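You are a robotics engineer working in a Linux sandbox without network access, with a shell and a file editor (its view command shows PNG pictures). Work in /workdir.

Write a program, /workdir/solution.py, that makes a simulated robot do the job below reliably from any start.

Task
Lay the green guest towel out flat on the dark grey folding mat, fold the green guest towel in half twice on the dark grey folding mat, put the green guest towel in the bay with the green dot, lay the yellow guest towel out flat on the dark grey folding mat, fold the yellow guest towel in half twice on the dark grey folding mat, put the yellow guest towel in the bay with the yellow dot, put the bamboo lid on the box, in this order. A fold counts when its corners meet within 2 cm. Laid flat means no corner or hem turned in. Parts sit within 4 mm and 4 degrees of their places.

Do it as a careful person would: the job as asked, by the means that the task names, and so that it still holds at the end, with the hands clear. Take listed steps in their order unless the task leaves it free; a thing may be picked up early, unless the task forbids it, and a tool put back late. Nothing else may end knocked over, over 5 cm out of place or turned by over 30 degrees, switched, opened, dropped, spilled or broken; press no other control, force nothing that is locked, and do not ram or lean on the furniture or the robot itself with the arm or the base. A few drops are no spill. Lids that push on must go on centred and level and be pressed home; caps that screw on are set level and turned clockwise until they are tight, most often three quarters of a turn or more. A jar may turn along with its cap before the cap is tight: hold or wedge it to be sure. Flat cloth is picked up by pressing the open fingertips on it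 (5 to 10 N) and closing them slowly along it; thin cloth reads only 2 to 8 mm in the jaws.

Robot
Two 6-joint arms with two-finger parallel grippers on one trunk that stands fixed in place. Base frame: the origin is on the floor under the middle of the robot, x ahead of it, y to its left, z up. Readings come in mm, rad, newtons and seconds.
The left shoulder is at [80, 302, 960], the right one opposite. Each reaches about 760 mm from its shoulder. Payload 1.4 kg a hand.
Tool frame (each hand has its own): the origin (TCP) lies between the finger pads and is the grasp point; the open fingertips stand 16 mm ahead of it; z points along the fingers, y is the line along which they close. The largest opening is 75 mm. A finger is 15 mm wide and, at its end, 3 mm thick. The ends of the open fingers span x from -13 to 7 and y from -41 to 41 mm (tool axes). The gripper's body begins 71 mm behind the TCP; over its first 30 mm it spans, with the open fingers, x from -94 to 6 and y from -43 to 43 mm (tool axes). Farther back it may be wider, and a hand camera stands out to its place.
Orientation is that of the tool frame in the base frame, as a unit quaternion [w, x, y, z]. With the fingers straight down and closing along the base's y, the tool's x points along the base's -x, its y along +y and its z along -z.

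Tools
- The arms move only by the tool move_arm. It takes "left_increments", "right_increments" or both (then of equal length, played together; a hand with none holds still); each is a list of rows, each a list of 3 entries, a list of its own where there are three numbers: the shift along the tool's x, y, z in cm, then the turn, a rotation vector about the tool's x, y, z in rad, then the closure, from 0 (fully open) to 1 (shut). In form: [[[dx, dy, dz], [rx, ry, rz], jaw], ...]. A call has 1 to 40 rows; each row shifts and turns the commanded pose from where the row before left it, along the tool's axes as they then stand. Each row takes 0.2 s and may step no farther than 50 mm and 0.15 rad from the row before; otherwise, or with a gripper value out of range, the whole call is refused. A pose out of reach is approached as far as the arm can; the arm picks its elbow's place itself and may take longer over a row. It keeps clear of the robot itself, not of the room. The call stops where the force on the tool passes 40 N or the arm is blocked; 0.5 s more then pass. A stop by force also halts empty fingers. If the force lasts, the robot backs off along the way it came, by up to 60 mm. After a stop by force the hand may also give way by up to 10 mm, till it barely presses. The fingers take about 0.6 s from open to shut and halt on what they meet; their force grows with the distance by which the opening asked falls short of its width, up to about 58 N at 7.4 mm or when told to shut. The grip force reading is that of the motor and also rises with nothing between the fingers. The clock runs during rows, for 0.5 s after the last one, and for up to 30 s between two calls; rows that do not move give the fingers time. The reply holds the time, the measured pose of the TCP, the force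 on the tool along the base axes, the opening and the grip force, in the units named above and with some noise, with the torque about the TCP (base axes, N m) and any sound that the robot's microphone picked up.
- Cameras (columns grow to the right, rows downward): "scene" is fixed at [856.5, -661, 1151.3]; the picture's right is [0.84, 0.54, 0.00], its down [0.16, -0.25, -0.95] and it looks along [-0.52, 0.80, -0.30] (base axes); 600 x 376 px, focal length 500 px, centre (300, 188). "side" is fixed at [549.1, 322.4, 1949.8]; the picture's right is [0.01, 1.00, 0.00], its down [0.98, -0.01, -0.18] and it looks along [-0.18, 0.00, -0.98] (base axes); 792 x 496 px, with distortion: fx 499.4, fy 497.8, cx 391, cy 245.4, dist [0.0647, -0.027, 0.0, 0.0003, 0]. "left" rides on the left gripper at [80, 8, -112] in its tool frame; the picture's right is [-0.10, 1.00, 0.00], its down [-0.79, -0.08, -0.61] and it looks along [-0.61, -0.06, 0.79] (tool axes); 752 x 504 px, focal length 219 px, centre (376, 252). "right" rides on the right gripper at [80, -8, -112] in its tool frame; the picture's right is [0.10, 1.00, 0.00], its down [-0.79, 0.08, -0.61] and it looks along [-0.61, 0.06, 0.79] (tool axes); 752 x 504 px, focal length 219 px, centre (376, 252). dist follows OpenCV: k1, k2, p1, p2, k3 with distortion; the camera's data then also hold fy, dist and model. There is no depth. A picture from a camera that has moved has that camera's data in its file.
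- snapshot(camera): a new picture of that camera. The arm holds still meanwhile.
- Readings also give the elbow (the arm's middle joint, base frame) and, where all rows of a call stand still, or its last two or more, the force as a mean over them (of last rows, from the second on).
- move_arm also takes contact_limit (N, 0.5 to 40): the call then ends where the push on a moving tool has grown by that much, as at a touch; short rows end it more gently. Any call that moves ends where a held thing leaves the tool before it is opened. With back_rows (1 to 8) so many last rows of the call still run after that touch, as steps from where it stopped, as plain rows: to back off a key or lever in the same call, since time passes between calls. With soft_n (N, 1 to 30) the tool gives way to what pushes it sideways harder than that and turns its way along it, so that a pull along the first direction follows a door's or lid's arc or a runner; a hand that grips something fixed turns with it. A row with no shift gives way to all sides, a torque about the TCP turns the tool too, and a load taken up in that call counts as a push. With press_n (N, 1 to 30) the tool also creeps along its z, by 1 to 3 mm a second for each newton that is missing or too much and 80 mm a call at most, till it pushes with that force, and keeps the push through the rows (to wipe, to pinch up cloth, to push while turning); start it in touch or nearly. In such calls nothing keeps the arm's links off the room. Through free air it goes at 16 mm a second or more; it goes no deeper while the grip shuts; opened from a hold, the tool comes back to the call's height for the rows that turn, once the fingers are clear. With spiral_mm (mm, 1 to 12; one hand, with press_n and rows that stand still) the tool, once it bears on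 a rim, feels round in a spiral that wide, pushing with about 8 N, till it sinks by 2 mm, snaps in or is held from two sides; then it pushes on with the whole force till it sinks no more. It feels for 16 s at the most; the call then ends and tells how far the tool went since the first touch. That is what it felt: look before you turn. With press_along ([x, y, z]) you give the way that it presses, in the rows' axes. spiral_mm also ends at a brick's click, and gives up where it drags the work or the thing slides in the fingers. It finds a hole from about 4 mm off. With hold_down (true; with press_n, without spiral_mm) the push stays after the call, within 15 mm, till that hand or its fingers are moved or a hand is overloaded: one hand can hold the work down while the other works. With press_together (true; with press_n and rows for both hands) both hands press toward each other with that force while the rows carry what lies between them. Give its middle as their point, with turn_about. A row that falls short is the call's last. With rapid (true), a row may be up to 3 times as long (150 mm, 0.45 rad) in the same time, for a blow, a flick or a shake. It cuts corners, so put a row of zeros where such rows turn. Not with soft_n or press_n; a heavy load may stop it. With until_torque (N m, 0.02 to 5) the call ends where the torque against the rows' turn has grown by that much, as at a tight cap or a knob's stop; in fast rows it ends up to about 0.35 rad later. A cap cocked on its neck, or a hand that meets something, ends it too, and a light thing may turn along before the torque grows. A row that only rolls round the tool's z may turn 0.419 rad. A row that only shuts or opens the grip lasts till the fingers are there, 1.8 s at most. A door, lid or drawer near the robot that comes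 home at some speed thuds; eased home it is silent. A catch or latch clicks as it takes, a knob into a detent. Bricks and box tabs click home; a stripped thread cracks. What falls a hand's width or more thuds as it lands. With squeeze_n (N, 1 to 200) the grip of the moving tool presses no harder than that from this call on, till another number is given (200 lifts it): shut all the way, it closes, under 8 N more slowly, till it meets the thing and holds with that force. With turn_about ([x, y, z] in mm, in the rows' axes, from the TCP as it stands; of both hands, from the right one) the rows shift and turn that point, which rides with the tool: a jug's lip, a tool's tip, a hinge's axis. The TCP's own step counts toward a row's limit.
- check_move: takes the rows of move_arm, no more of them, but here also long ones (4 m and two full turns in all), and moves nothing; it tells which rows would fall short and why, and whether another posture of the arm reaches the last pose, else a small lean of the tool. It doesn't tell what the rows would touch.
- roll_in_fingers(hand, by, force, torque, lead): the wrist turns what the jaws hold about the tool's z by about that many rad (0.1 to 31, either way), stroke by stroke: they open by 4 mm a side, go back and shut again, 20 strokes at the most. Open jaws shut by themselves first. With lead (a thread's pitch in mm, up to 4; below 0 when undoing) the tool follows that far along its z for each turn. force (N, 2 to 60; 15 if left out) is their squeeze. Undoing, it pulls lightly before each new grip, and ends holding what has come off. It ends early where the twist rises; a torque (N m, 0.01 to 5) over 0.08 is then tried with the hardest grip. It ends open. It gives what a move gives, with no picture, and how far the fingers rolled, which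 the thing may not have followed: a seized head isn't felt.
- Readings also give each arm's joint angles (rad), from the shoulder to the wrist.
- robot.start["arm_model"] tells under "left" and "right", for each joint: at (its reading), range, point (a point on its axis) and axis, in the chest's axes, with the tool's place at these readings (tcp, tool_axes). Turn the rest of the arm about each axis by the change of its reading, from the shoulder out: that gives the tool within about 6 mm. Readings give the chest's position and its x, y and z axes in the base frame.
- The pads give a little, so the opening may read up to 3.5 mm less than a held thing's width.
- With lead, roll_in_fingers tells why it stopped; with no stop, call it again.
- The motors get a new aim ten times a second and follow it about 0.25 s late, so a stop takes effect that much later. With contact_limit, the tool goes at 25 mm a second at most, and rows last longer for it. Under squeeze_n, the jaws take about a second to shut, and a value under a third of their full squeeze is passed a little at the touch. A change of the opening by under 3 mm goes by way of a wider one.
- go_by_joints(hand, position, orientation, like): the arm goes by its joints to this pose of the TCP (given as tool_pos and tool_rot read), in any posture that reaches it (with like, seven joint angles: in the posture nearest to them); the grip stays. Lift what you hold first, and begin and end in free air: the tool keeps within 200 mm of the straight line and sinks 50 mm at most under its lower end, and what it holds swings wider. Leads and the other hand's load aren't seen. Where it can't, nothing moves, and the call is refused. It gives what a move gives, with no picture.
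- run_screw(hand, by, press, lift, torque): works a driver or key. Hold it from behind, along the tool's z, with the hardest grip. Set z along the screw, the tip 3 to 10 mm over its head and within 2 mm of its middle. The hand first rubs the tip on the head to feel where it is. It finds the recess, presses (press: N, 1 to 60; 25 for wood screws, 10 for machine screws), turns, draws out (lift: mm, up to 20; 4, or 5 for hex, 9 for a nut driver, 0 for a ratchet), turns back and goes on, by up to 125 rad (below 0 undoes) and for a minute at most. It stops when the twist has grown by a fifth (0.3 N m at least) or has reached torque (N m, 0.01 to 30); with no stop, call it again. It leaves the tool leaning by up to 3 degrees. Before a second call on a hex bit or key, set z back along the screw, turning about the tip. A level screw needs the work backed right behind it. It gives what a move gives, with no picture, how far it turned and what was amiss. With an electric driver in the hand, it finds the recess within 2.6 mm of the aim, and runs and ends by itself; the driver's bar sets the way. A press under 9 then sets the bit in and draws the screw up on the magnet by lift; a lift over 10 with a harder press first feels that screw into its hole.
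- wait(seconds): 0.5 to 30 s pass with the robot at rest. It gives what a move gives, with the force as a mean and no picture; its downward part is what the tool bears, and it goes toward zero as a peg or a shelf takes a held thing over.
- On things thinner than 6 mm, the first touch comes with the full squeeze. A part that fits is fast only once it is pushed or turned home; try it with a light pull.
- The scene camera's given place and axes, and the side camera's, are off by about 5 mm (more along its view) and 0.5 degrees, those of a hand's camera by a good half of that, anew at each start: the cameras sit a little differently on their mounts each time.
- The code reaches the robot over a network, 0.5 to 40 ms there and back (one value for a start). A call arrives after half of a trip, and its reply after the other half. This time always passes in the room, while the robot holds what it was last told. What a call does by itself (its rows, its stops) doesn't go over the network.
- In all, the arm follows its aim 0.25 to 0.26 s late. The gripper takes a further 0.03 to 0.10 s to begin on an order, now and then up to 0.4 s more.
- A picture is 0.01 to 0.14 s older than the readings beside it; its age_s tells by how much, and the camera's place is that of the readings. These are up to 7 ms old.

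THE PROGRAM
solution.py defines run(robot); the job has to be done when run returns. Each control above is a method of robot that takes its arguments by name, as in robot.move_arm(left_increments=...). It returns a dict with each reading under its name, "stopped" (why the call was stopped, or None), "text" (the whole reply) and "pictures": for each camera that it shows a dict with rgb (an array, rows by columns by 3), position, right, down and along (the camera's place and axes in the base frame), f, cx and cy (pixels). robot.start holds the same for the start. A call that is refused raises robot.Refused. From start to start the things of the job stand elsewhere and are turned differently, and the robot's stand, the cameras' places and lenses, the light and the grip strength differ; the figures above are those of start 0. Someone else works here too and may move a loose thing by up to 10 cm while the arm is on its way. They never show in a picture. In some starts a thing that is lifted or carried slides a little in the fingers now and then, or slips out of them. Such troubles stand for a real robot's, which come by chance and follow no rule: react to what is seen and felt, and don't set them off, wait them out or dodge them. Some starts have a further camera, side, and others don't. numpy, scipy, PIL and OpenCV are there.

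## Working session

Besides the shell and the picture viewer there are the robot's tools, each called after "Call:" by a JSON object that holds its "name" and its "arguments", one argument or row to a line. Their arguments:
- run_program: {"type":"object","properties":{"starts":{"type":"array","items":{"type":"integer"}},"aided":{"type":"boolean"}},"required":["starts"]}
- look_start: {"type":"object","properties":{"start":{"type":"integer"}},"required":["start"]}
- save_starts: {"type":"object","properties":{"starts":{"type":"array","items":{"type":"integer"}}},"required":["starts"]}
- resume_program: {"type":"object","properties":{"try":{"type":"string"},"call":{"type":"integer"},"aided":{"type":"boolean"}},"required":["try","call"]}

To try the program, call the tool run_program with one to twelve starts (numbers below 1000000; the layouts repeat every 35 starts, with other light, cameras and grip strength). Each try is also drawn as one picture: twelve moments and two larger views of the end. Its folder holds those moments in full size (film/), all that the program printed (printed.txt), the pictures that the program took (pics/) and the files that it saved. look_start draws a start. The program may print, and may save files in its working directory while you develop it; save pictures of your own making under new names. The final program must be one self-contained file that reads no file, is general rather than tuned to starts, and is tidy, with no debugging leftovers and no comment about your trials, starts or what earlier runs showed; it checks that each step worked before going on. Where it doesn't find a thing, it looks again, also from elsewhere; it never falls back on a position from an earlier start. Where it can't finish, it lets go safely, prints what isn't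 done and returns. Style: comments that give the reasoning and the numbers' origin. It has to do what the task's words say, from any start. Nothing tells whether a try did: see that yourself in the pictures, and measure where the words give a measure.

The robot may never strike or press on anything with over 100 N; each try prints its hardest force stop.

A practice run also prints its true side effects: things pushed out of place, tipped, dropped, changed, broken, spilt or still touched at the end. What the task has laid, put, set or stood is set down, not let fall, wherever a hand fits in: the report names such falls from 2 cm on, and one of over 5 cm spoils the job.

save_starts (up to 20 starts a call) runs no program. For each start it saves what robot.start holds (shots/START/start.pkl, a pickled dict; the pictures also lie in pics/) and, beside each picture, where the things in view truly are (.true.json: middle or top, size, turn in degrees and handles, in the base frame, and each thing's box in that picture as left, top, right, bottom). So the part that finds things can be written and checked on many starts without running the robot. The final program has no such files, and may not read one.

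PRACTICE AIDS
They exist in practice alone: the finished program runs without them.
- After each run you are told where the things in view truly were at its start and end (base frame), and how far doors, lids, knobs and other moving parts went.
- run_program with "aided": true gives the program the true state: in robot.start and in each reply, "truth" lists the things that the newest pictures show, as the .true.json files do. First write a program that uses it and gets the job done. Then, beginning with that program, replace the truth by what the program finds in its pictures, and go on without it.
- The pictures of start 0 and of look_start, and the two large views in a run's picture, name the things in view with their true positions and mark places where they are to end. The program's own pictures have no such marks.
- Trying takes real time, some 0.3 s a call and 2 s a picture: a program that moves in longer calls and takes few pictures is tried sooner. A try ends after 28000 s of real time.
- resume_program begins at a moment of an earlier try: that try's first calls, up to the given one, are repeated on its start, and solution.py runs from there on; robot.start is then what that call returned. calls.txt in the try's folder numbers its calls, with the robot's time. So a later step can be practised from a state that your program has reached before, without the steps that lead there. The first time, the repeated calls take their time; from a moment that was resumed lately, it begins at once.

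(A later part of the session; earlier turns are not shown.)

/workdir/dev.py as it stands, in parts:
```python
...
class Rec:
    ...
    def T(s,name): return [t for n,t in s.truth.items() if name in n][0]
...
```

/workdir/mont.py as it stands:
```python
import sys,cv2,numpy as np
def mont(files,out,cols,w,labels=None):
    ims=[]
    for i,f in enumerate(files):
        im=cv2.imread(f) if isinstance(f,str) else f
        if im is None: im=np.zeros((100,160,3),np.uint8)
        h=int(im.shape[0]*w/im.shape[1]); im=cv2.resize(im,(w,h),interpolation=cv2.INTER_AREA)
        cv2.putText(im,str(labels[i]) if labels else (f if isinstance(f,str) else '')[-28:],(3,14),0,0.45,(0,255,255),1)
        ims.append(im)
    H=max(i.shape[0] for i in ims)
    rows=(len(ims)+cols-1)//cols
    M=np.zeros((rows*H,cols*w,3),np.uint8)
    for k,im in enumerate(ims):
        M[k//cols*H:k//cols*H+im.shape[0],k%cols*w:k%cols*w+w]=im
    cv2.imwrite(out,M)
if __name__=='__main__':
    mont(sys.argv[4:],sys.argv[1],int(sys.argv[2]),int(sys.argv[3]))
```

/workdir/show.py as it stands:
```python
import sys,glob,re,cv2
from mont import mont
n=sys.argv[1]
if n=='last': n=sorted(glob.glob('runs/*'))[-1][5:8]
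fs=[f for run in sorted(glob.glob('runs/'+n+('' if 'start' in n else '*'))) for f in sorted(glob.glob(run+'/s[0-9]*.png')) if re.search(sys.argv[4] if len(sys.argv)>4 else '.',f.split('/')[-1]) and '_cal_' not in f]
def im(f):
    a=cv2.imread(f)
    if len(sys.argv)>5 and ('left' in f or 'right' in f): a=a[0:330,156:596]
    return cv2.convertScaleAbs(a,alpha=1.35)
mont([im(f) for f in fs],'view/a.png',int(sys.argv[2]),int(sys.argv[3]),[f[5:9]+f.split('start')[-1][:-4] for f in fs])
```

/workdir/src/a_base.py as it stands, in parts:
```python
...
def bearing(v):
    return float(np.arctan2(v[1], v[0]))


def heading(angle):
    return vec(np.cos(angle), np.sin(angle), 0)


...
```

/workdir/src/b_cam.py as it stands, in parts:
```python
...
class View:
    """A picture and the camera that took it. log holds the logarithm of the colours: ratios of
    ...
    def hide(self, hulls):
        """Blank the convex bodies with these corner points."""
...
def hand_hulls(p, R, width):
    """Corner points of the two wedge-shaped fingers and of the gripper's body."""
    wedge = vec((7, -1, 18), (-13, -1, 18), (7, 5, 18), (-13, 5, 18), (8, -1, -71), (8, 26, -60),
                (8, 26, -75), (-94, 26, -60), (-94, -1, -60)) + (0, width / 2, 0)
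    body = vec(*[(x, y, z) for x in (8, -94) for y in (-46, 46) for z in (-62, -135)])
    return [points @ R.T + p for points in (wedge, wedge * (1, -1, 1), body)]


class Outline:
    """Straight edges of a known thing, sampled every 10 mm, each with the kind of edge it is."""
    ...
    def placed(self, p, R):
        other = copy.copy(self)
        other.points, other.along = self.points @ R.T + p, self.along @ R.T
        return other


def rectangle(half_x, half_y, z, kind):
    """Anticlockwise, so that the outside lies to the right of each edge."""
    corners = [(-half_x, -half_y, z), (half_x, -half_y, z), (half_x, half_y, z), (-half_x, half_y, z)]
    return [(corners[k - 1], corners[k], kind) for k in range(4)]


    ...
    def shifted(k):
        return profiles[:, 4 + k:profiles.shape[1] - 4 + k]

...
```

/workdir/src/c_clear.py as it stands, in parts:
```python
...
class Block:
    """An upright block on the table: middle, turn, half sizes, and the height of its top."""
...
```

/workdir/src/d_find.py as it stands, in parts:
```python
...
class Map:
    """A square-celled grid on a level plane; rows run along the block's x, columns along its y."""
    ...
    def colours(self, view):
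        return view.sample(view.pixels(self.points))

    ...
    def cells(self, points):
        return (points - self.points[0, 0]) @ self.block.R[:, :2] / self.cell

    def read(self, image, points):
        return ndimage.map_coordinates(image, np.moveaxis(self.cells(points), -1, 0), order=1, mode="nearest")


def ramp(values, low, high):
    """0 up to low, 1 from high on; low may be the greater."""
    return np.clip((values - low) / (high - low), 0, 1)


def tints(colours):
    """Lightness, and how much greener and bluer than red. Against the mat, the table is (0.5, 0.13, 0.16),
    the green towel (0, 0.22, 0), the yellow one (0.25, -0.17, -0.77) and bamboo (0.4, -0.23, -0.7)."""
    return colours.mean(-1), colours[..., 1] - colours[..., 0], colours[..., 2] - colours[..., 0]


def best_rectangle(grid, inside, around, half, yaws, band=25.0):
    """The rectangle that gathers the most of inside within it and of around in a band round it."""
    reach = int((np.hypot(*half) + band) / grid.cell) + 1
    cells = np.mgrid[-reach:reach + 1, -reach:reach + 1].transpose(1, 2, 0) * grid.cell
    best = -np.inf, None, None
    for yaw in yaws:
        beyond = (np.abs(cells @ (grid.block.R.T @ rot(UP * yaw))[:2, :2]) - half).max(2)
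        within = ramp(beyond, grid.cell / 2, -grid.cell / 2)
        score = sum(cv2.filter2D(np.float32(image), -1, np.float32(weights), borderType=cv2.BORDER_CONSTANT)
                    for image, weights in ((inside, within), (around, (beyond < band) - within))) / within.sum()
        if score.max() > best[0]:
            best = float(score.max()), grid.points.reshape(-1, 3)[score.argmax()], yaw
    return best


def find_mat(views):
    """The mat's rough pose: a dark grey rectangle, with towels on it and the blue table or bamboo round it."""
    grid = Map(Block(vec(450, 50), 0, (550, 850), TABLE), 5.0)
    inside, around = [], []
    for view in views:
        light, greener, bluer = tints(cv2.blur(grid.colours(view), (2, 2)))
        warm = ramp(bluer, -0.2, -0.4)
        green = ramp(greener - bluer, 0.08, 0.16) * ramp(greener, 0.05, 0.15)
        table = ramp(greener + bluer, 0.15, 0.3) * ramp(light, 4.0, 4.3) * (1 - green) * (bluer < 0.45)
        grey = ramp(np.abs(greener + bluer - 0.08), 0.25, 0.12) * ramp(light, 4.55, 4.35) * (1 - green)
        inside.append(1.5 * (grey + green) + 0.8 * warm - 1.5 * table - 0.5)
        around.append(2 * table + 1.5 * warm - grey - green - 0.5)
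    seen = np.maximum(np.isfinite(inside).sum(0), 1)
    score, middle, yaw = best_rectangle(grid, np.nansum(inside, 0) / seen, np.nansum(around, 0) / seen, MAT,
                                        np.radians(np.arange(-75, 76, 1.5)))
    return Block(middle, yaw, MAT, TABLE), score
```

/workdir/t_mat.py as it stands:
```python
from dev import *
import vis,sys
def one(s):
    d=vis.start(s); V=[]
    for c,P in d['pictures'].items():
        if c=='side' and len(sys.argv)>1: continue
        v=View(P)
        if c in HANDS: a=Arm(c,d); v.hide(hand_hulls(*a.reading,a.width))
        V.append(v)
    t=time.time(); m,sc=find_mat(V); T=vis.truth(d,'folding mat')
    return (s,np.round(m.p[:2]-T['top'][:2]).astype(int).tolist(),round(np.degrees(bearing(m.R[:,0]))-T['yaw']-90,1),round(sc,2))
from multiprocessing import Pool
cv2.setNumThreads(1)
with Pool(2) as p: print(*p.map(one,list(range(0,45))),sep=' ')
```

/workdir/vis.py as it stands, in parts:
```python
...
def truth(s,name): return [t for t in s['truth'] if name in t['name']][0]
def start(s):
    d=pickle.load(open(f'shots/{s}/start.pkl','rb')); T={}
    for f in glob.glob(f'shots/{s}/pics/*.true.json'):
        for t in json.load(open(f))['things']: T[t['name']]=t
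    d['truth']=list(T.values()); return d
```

View /workdir/view/a.png

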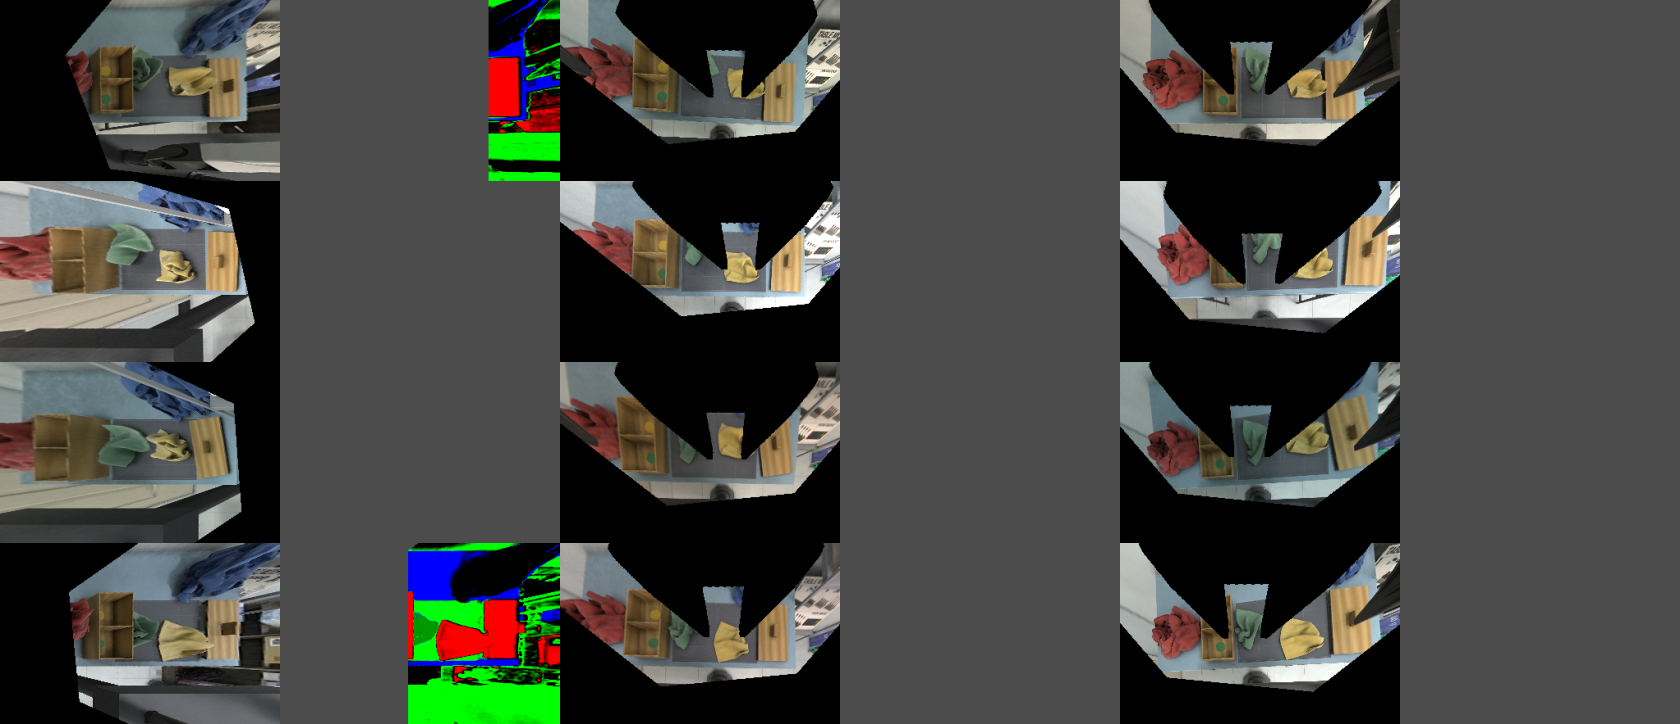

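```bash
cd /workdir; sed -i 's/cv2.blur(grid.colours(view), (2, 2))/cv2.GaussianBlur(grid.colours(view), (3, 3), 0.7)/' src/d_find.py; sed -i 's/round(np.degrees(bearing(m.R\[:,0\]))-T\[.yaw.\]-90,1)/float(round(np.degrees(bearing(m.R[:,0]))-T["yaw"]-90,1))/' t_mat.py; time python t_mat.py noside
```

```text
(0, [-106, 122], 0.0, 0.71) (1, [10, 10], -1.5, 0.86) (2, [5, 15], -1.5, 0.68) (3, [0, 200], 1.5, 0.64) (4, [0, -15], -1.5, 0.85) (5, [10, -30], -3.0, 0.67) (6, [5, 0], 1.5, 0.87) (7, [0, -15], -1.5, 0.79) (8, [5, 5], -1.5, 0.85) (9, [5, 35], 1.5, 0.78) (10, [-15, -5], -3.0, 0.75) (11, [20, 130], -1.5, 0.58) (12, [-5, 155], 1.5, 0.77) (13, [-410, -555], 0.0, 0.64) (14, [-10, 130], -21.0, 0.54) (15, [15, 130], -3.0, 0.6) (16, [5, 15], 1.5, 0.83) (17, [-5, 20], -1.5, 0.75) (18, [10, 15], -1.5, 0.67) (19, [-5, -5], -1.5, 0.74) (20, [10, 5], 1.5, 0.8) (21, [-10, 165], -1.5, 0.47) (22, [20, 5], -1.5, 0.71) (23, [0, -15], 1.5, 0.82) (24, [-5, 40], -1.5, 0.82) (25, [-15, 10], 1.5, 0.71) (26, [0, -5], -1.5, 0.93) (27, [15, 10], 1.5, 0.83) (28, [0, -5], -1.5, 0.77) (29, [0, 10], -1.5, 0.71) (30, [0, -10], -3.0, 0.87) (31, [15, 105], -1.5, 0.62) (32, [-5, 15], -1.5, 0.88) (33, [-5, 5], -1.5, 0.75) (34, [5, 220], 1.5, 0.56) (35, [-116, 122], 0.0, 0.56) (36, [5, 25], -1.5, 0.59) (37, [10, 50], -1.5, 0.88) (38, [5, 120], -1.5, 0.66) (39, [5, -20], -3.0, 0.66) (40, [5, 10], -1.5, 0.8) (41, [-5, 5], -1.5, 0.9) (42, [-5, -20], -1.5, 0.78) (43, [0, 0], -1.5, 0.85) (44, [0, 5], -1.5, 0.83)
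real	0m37.016s
user	1m7.802s
sys	0m0.335s
```

```bash
cd /workdir; python - <<'EOF'
s=open('src/d_find.py').read()
s=s.replace("(beyond < band) - within)","ramp(beyond - band, grid.cell / 2, -grid.cell / 2) - within)")
s=s.replace("inside.append(1.5 * (grey + green) + 0.8 * warm - 1.5 * table - 0.5)","inside.append(1.5 * (grey + green) + 0.3 * warm - 1.5 * table - 0.5)")
s=s.replace("around.append(2 * table + 1.5 * warm - grey - green - 0.5)","around.append(2 * table + 1.5 * warm - 1.5 * (grey + green) - 0.5)")
open('src/d_find.py','w').write(s)
EOF
sed -i "s/if c=='side' and len(sys.argv)>1: continue/if c in sys.argv: continue/; s/^with Pool.*/with Pool(2) as p: R=p.map(one,list(range(0,45)))\nprint([r for r in R if max(map(abs,r[1]))>25 or abs(r[2])>3],np.std([r[1] for r in R],0),min(r[3] for r in R))/" t_mat.py; python t_mat.py side;  python t_mat.py side scene
```

```text
[(0, [-91, 107], 0.0, 0.56), (3, [-400, -110], 1.5, 0.47), (5, [10, -30], -1.5, 0.49), (11, [20, 115], -1.5, 0.39), (12, [0, -80], 1.5, 0.57), (13, [-405, -555], 1.5, 0.6), (14, [-285, 5], 0.0, 0.46), (23, [-405, 65], 0.0, 0.69), (24, [-5, 30], -1.5, 0.66), (31, [25, 100], -6.0, 0.41), (32, [0, 30], -1.5, 0.74), (34, [-505, -10], 9.0, 0.47), (35, [-101, 107], 0.0, 0.4), (36, [-425, 740], 9.0, 0.53), (37, [10, 50], -1.5, 0.74), (38, [-405, 280], 1.5, 0.5)] [149.1268513  148.60539179] 0.25
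[(0, [-41, 22], -6.0, 0.59), (2, [25, 105], -7.5, 0.5), (3, [0, 135], 0.0, 0.56), (7, [10, 50], 0.0, 0.65), (11, [-45, 90], -75.0, 0.56), (12, [-5, 105], 0.0, 0.58), (13, [-145, 70], -75.0, 0.41), (14, [-55, 100], -72.0, 0.57), (17, [-20, 45], -1.5, 0.6), (19, [40, 130], -4.5, 0.53), (22, [-55, 100], 75.0, 0.56), (24, [-10, 35], 0.0, 0.61), (31, [15, 95], -3.0, 0.59), (32, [0, 30], 0.0, 0.76), (33, [-50, 195], 75.0, 0.45), (34, [25, 40], 6.0, 0.29), (35, [-81, 57], -10.5, 0.33), (38, [0, 105], 1.5, 0.57), (39, [15, 10], -6.0, 0.53), (40, [10, 60], 0.0, 0.62)] [30.82812569 47.54908575] 0.29
```

```bash
cd /workdir; cat > t1.py <<'EOF'
from dev import *
import vis,sys
from mont import mont
ims=[]
grid = Map(Block(vec(450, 50), 0, (550, 850), TABLE), 5.0)
for s in (3,11,13,14,34,22):
    d=vis.start(s)
    for c,P in d['pictures'].items():
        if c=='side': continue
        v=View(P)
        if c in HANDS: a=Arm(c,d); v.hide(hand_hulls(*a.reading,a.width))
        col=grid.colours(v)
        light, greener, bluer = tints(cv2.GaussianBlur(col, (3, 3),.7))
        warm = ramp(bluer, -0.2, -0.4)
        green = ramp(greener - bluer, 0.08, 0.16) * ramp(greener, 0.05, 0.15)
        table = ramp(greener + bluer, 0.15, 0.3) * ramp(light, 4.0, 4.3) * (1 - green) * (bluer < 0.45)
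        grey = ramp(np.abs(greener + bluer - 0.08), 0.25, 0.12) * ramp(light, 4.55, 4.35) * (1 - green)
        ims.append(np.clip(np.nan_to_num(np.exp(col))*1.4,0,255).astype(np.uint8)[::-1,::-1,::-1].copy())
        ims.append((np.nan_to_num(np.dstack([table,grey+green*.6,warm]),nan=.3).clip(0,1)*255).astype(np.uint8)[::-1,::-1].copy())
mont(ims,'view/a.png',6,280)
EOF
python t1.py
```

```text
(no output)
```

View /workdir/view/a.png

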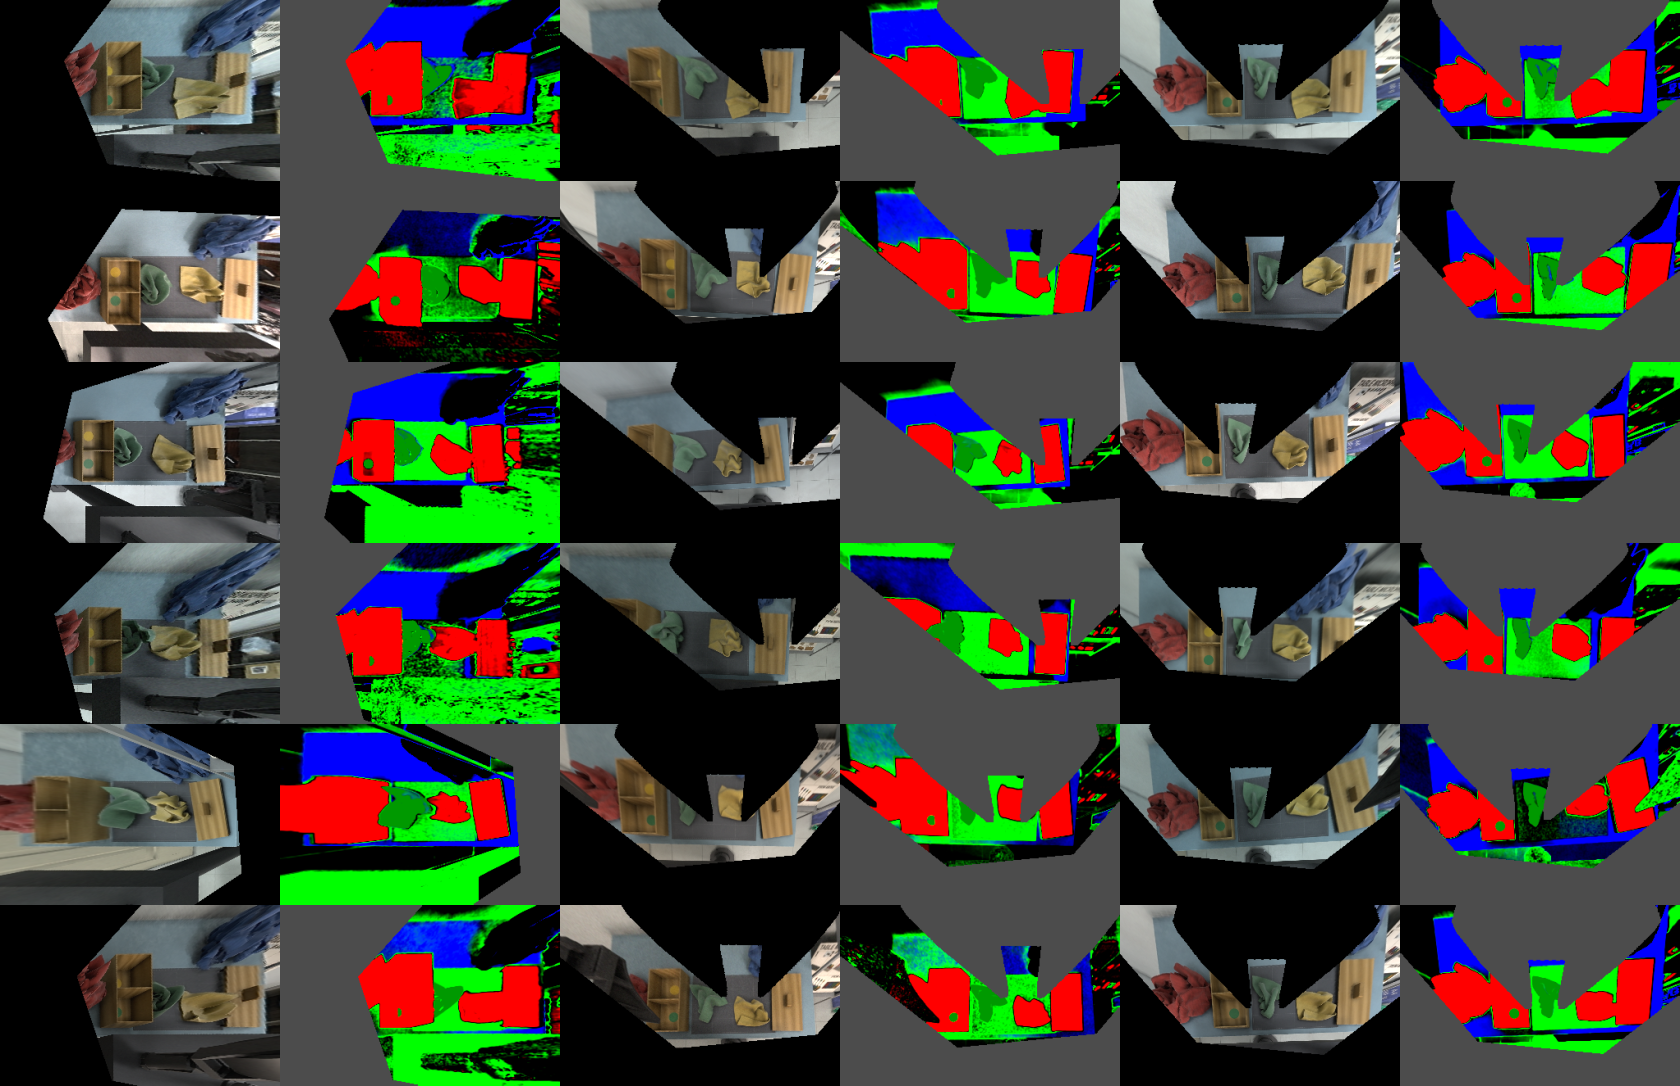

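```bash
cd /workdir; python - <<'EOF'
s=open('src/d_find.py').read()
s=s[:s.index('def find_mat')]
s+='''def shifted(image, offset):
    """The image as seen from offset (rows, columns) further on."""
    return cv2.warpAffine(image, vec((1, 0, -offset[1]), (0, 1, -offset[0])), image.shape[1::-1], borderValue=(np.nan,) * 3)


def find_mat(views):
    """The mat's rough pose, and the share of its border that supports it.

    A hand camera's place is not yet known to better than 25 mm on the table, so each edge may be that far off.
    """
    grid = Map(Block(vec(450, 50), 0, (450, 700), TABLE), 4.0)
    count = 24
    evidence = np.zeros((count,) + grid.points.shape[:2], np.float32)
    for view in views:
        colours = cv2.GaussianBlur(grid.colours(view), (3, 3), 0.6)
        for k in range(count):
            step = heading(2 * np.pi * k / count)[:2]
            inside = shifted(colours, -2 * step)
            light, greener, bluer = tints(shifted(colours, 2 * step) - inside)
            edge = ramp(light, 0.1, 0.25) * ramp(greener, 0.03, 0.08) * ramp(bluer, 0.04, 0.1) * (bluer < 0.3)
            edge = np.nan_to_num(edge * (np.abs(tints(inside)[2] - 0.05) < 0.2) * (np.abs(tints(inside)[1] - 0.03) < 0.13))
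            straight = np.nan_to_num(np.mean([shifted(edge, step[::-1] * (t, -t)) for t in range(-6, 7, 2)], 0)) ** 2
            evidence[k] += cv2.GaussianBlur(cv2.dilate(straight, np.ones((5, 5))), (0, 0), 3) / len(views)
    evidence = np.sqrt(evidence)
    best = 0, None
    for yaw in np.radians(np.arange(-75, 76, 1.5)):
        outline = Outline(rectangle(*MAT, 0, MAT_EDGE)).placed(np.zeros(3), rot(UP * yaw))
        score = np.mean([np.nan_to_num(shifted(evidence[round(bearing(np.cross(along, UP)) * count / (2 * np.pi)) % count],
                                               np.rint(point[:2] / grid.cell)))
                         for point, along in zip(outline.points[1::3], outline.along[1::3])], 0)
        if score.max() > best[0]:
            best = float(score.max()), Block(grid.points.reshape(-1, 3)[score.argmax()], yaw, MAT, TABLE)
    return best[::-1]
'''
open('src/d_find.py','w').write(s)
EOF
time python t_mat.py side
```

```text
[(9, [1, -33], 0.0, 0.4), (30, [1, -29], -3.0, 0.53), (44, [1, -29], 0.0, 0.42)] [ 6.32393064 11.3321568 ] 0.35
real	2m9.718s
user	4m4.616s
sys	0m1.048s
```

```bash
cd /workdir; cat > t1.py <<'EOF'
from dev import *
import vis,sys
from mont import mont
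ims=[];lab=[]
for s in range(1,21):
    d=vis.start(s); T=vis.truth(d,'folding mat')
    g=Map(Block(T['top'],0,(200,290),748),1.3)
    best=None
    col=g.colours(View(d['pictures']['side']))
    im=np.clip(np.nan_to_num(np.exp(col)),0,255); im=np.clip(im*110/np.median(im),0,255).astype(np.uint8)[...,::-1].copy()
    for c in('green','yellow'):
        for k,p in enumerate(vis.truth(d,c+' guest')['own_corners']):
            r,q=g.cells(vec(*p)); cv2.circle(im,(int(q),int(r)),5,(0,0,255) if p[2]<746 else (255,0,255),1)
    ims.append(im[::-1,::-1].copy()); lab.append(s)
mont(ims,'view/a.png',4,446,lab)
EOF
python t1.py
```

```text
(no output)
```

View /workdir/view/a.png

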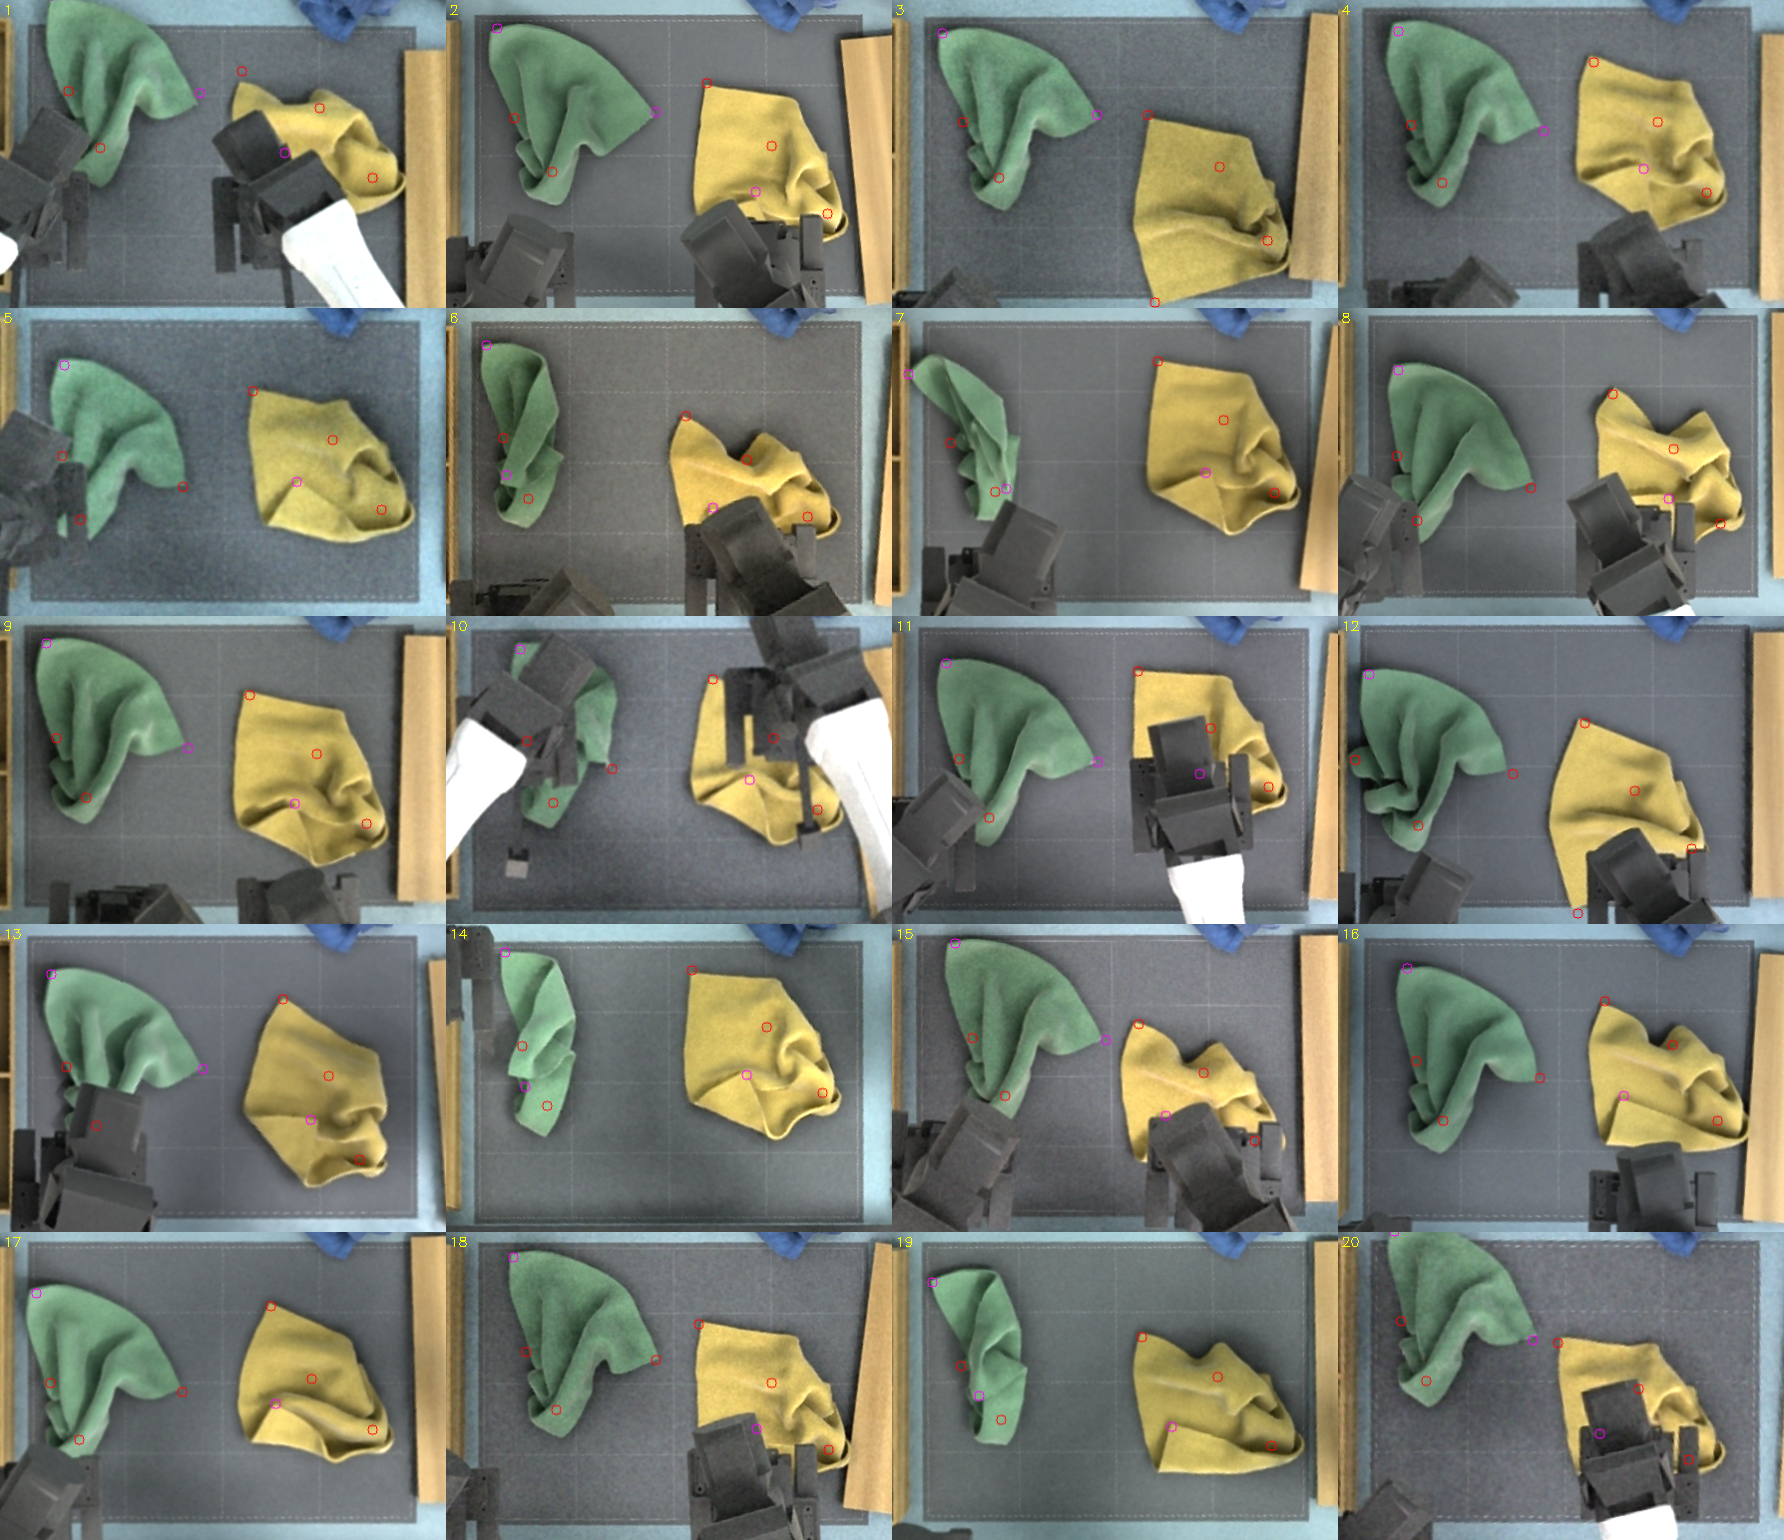

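```bash
cd /workdir; ls runs/009_start2 runs/008_start2 | tr '\n' ' '; python show.py '009' 6 300 'side|left' 
```

```text
runs/008_start2: cal.pkl calls.txt film film.png log.txt pics printed.txt s001_cal_left.png s002_cal_right.png s003_cal_left.png s004_cal_right.png s005_cal_left.png s006_cal_right.png s007_cal_left.png s008_cal_right.png shots.pkl solution.py stiff.pkl  runs/009_start2: beam.txt cal.pkl calls.txt film film.png log.txt pics printed.txt s001_cal_left.png s002_cal_right.png s003_cal_left.png s004_cal_right.png s005_cal_left.png s006_cal_right.png s007_cal_left.png s008_cal_right.png s009_hang_left.png s010_hang_scene.png s011_hang_right.png s012_laid_left.png s013_laid_right.png s014_laid_side.png shots.pkl solution.py 
```

View /workdir/view/a.png

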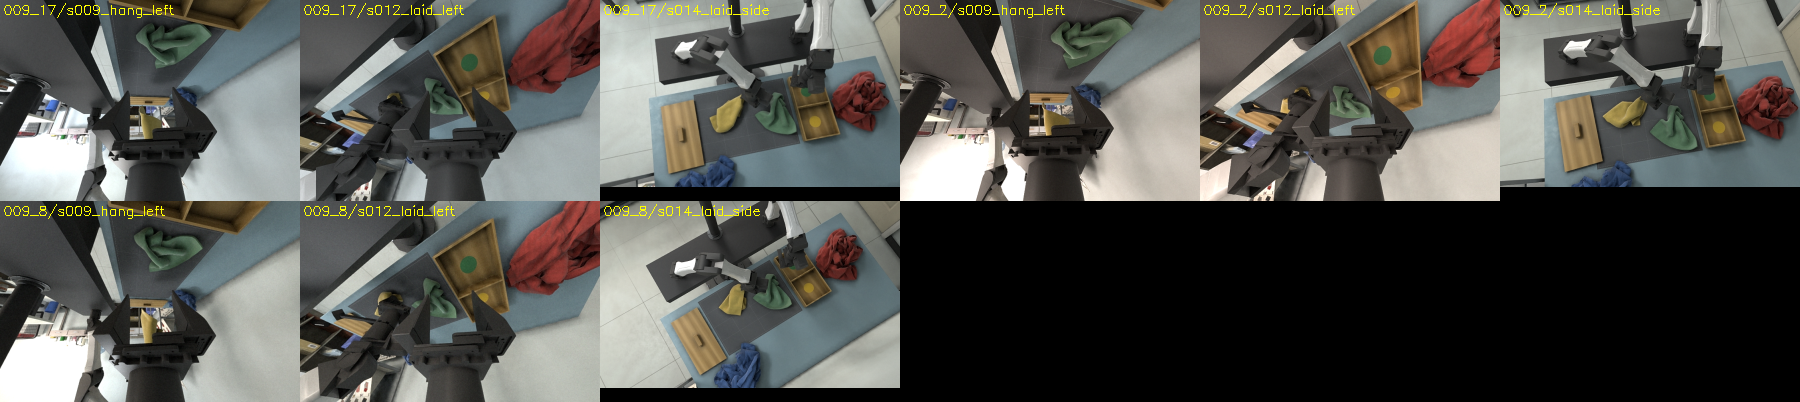

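```bash
cd /workdir; python - <<'EOF'
from mont import mont
import cv2
fs=['runs/010_start2/s002_cal_right.png','runs/010_start2/s006_cal_right.png','runs/010_start4/s001_cal_left.png','runs/010_start4/s005_cal_left.png']
mont([cv2.convertScaleAbs(cv2.imread(f)[:400],alpha=1.3) for f in fs],'view/a.png',2,752)
import vis
d=vis.start(2)
for n in('lid','towel box','green dot'): print(vis.truth(d,n))
EOF
```

```text
{'name': 'bamboo lid', 'centre': [404.0, -323.0, 758.0], 'size': [176.0, 346.0, 35.0], 'yaw': -85.0, 'tilt': 0, 'foot_top_z': [740.0, 775.0], 'box': [0, 118, 213, 309]}
{'name': 'bamboo towel box', 'centre': [420.0, 365.0, 767.0], 'size': [176.0, 346.0, 55.0], 'yaw': -90.0, 'tilt': 0, 'foot_top_z': [740.0, 795.0], 'box': [445, 100, 635, 306]}
{'name': 'bay with the green dot', 'top': [335.0, 365.0, 746.0], 'size': [160.0, 160.0], 'yaw': -90.0}
```

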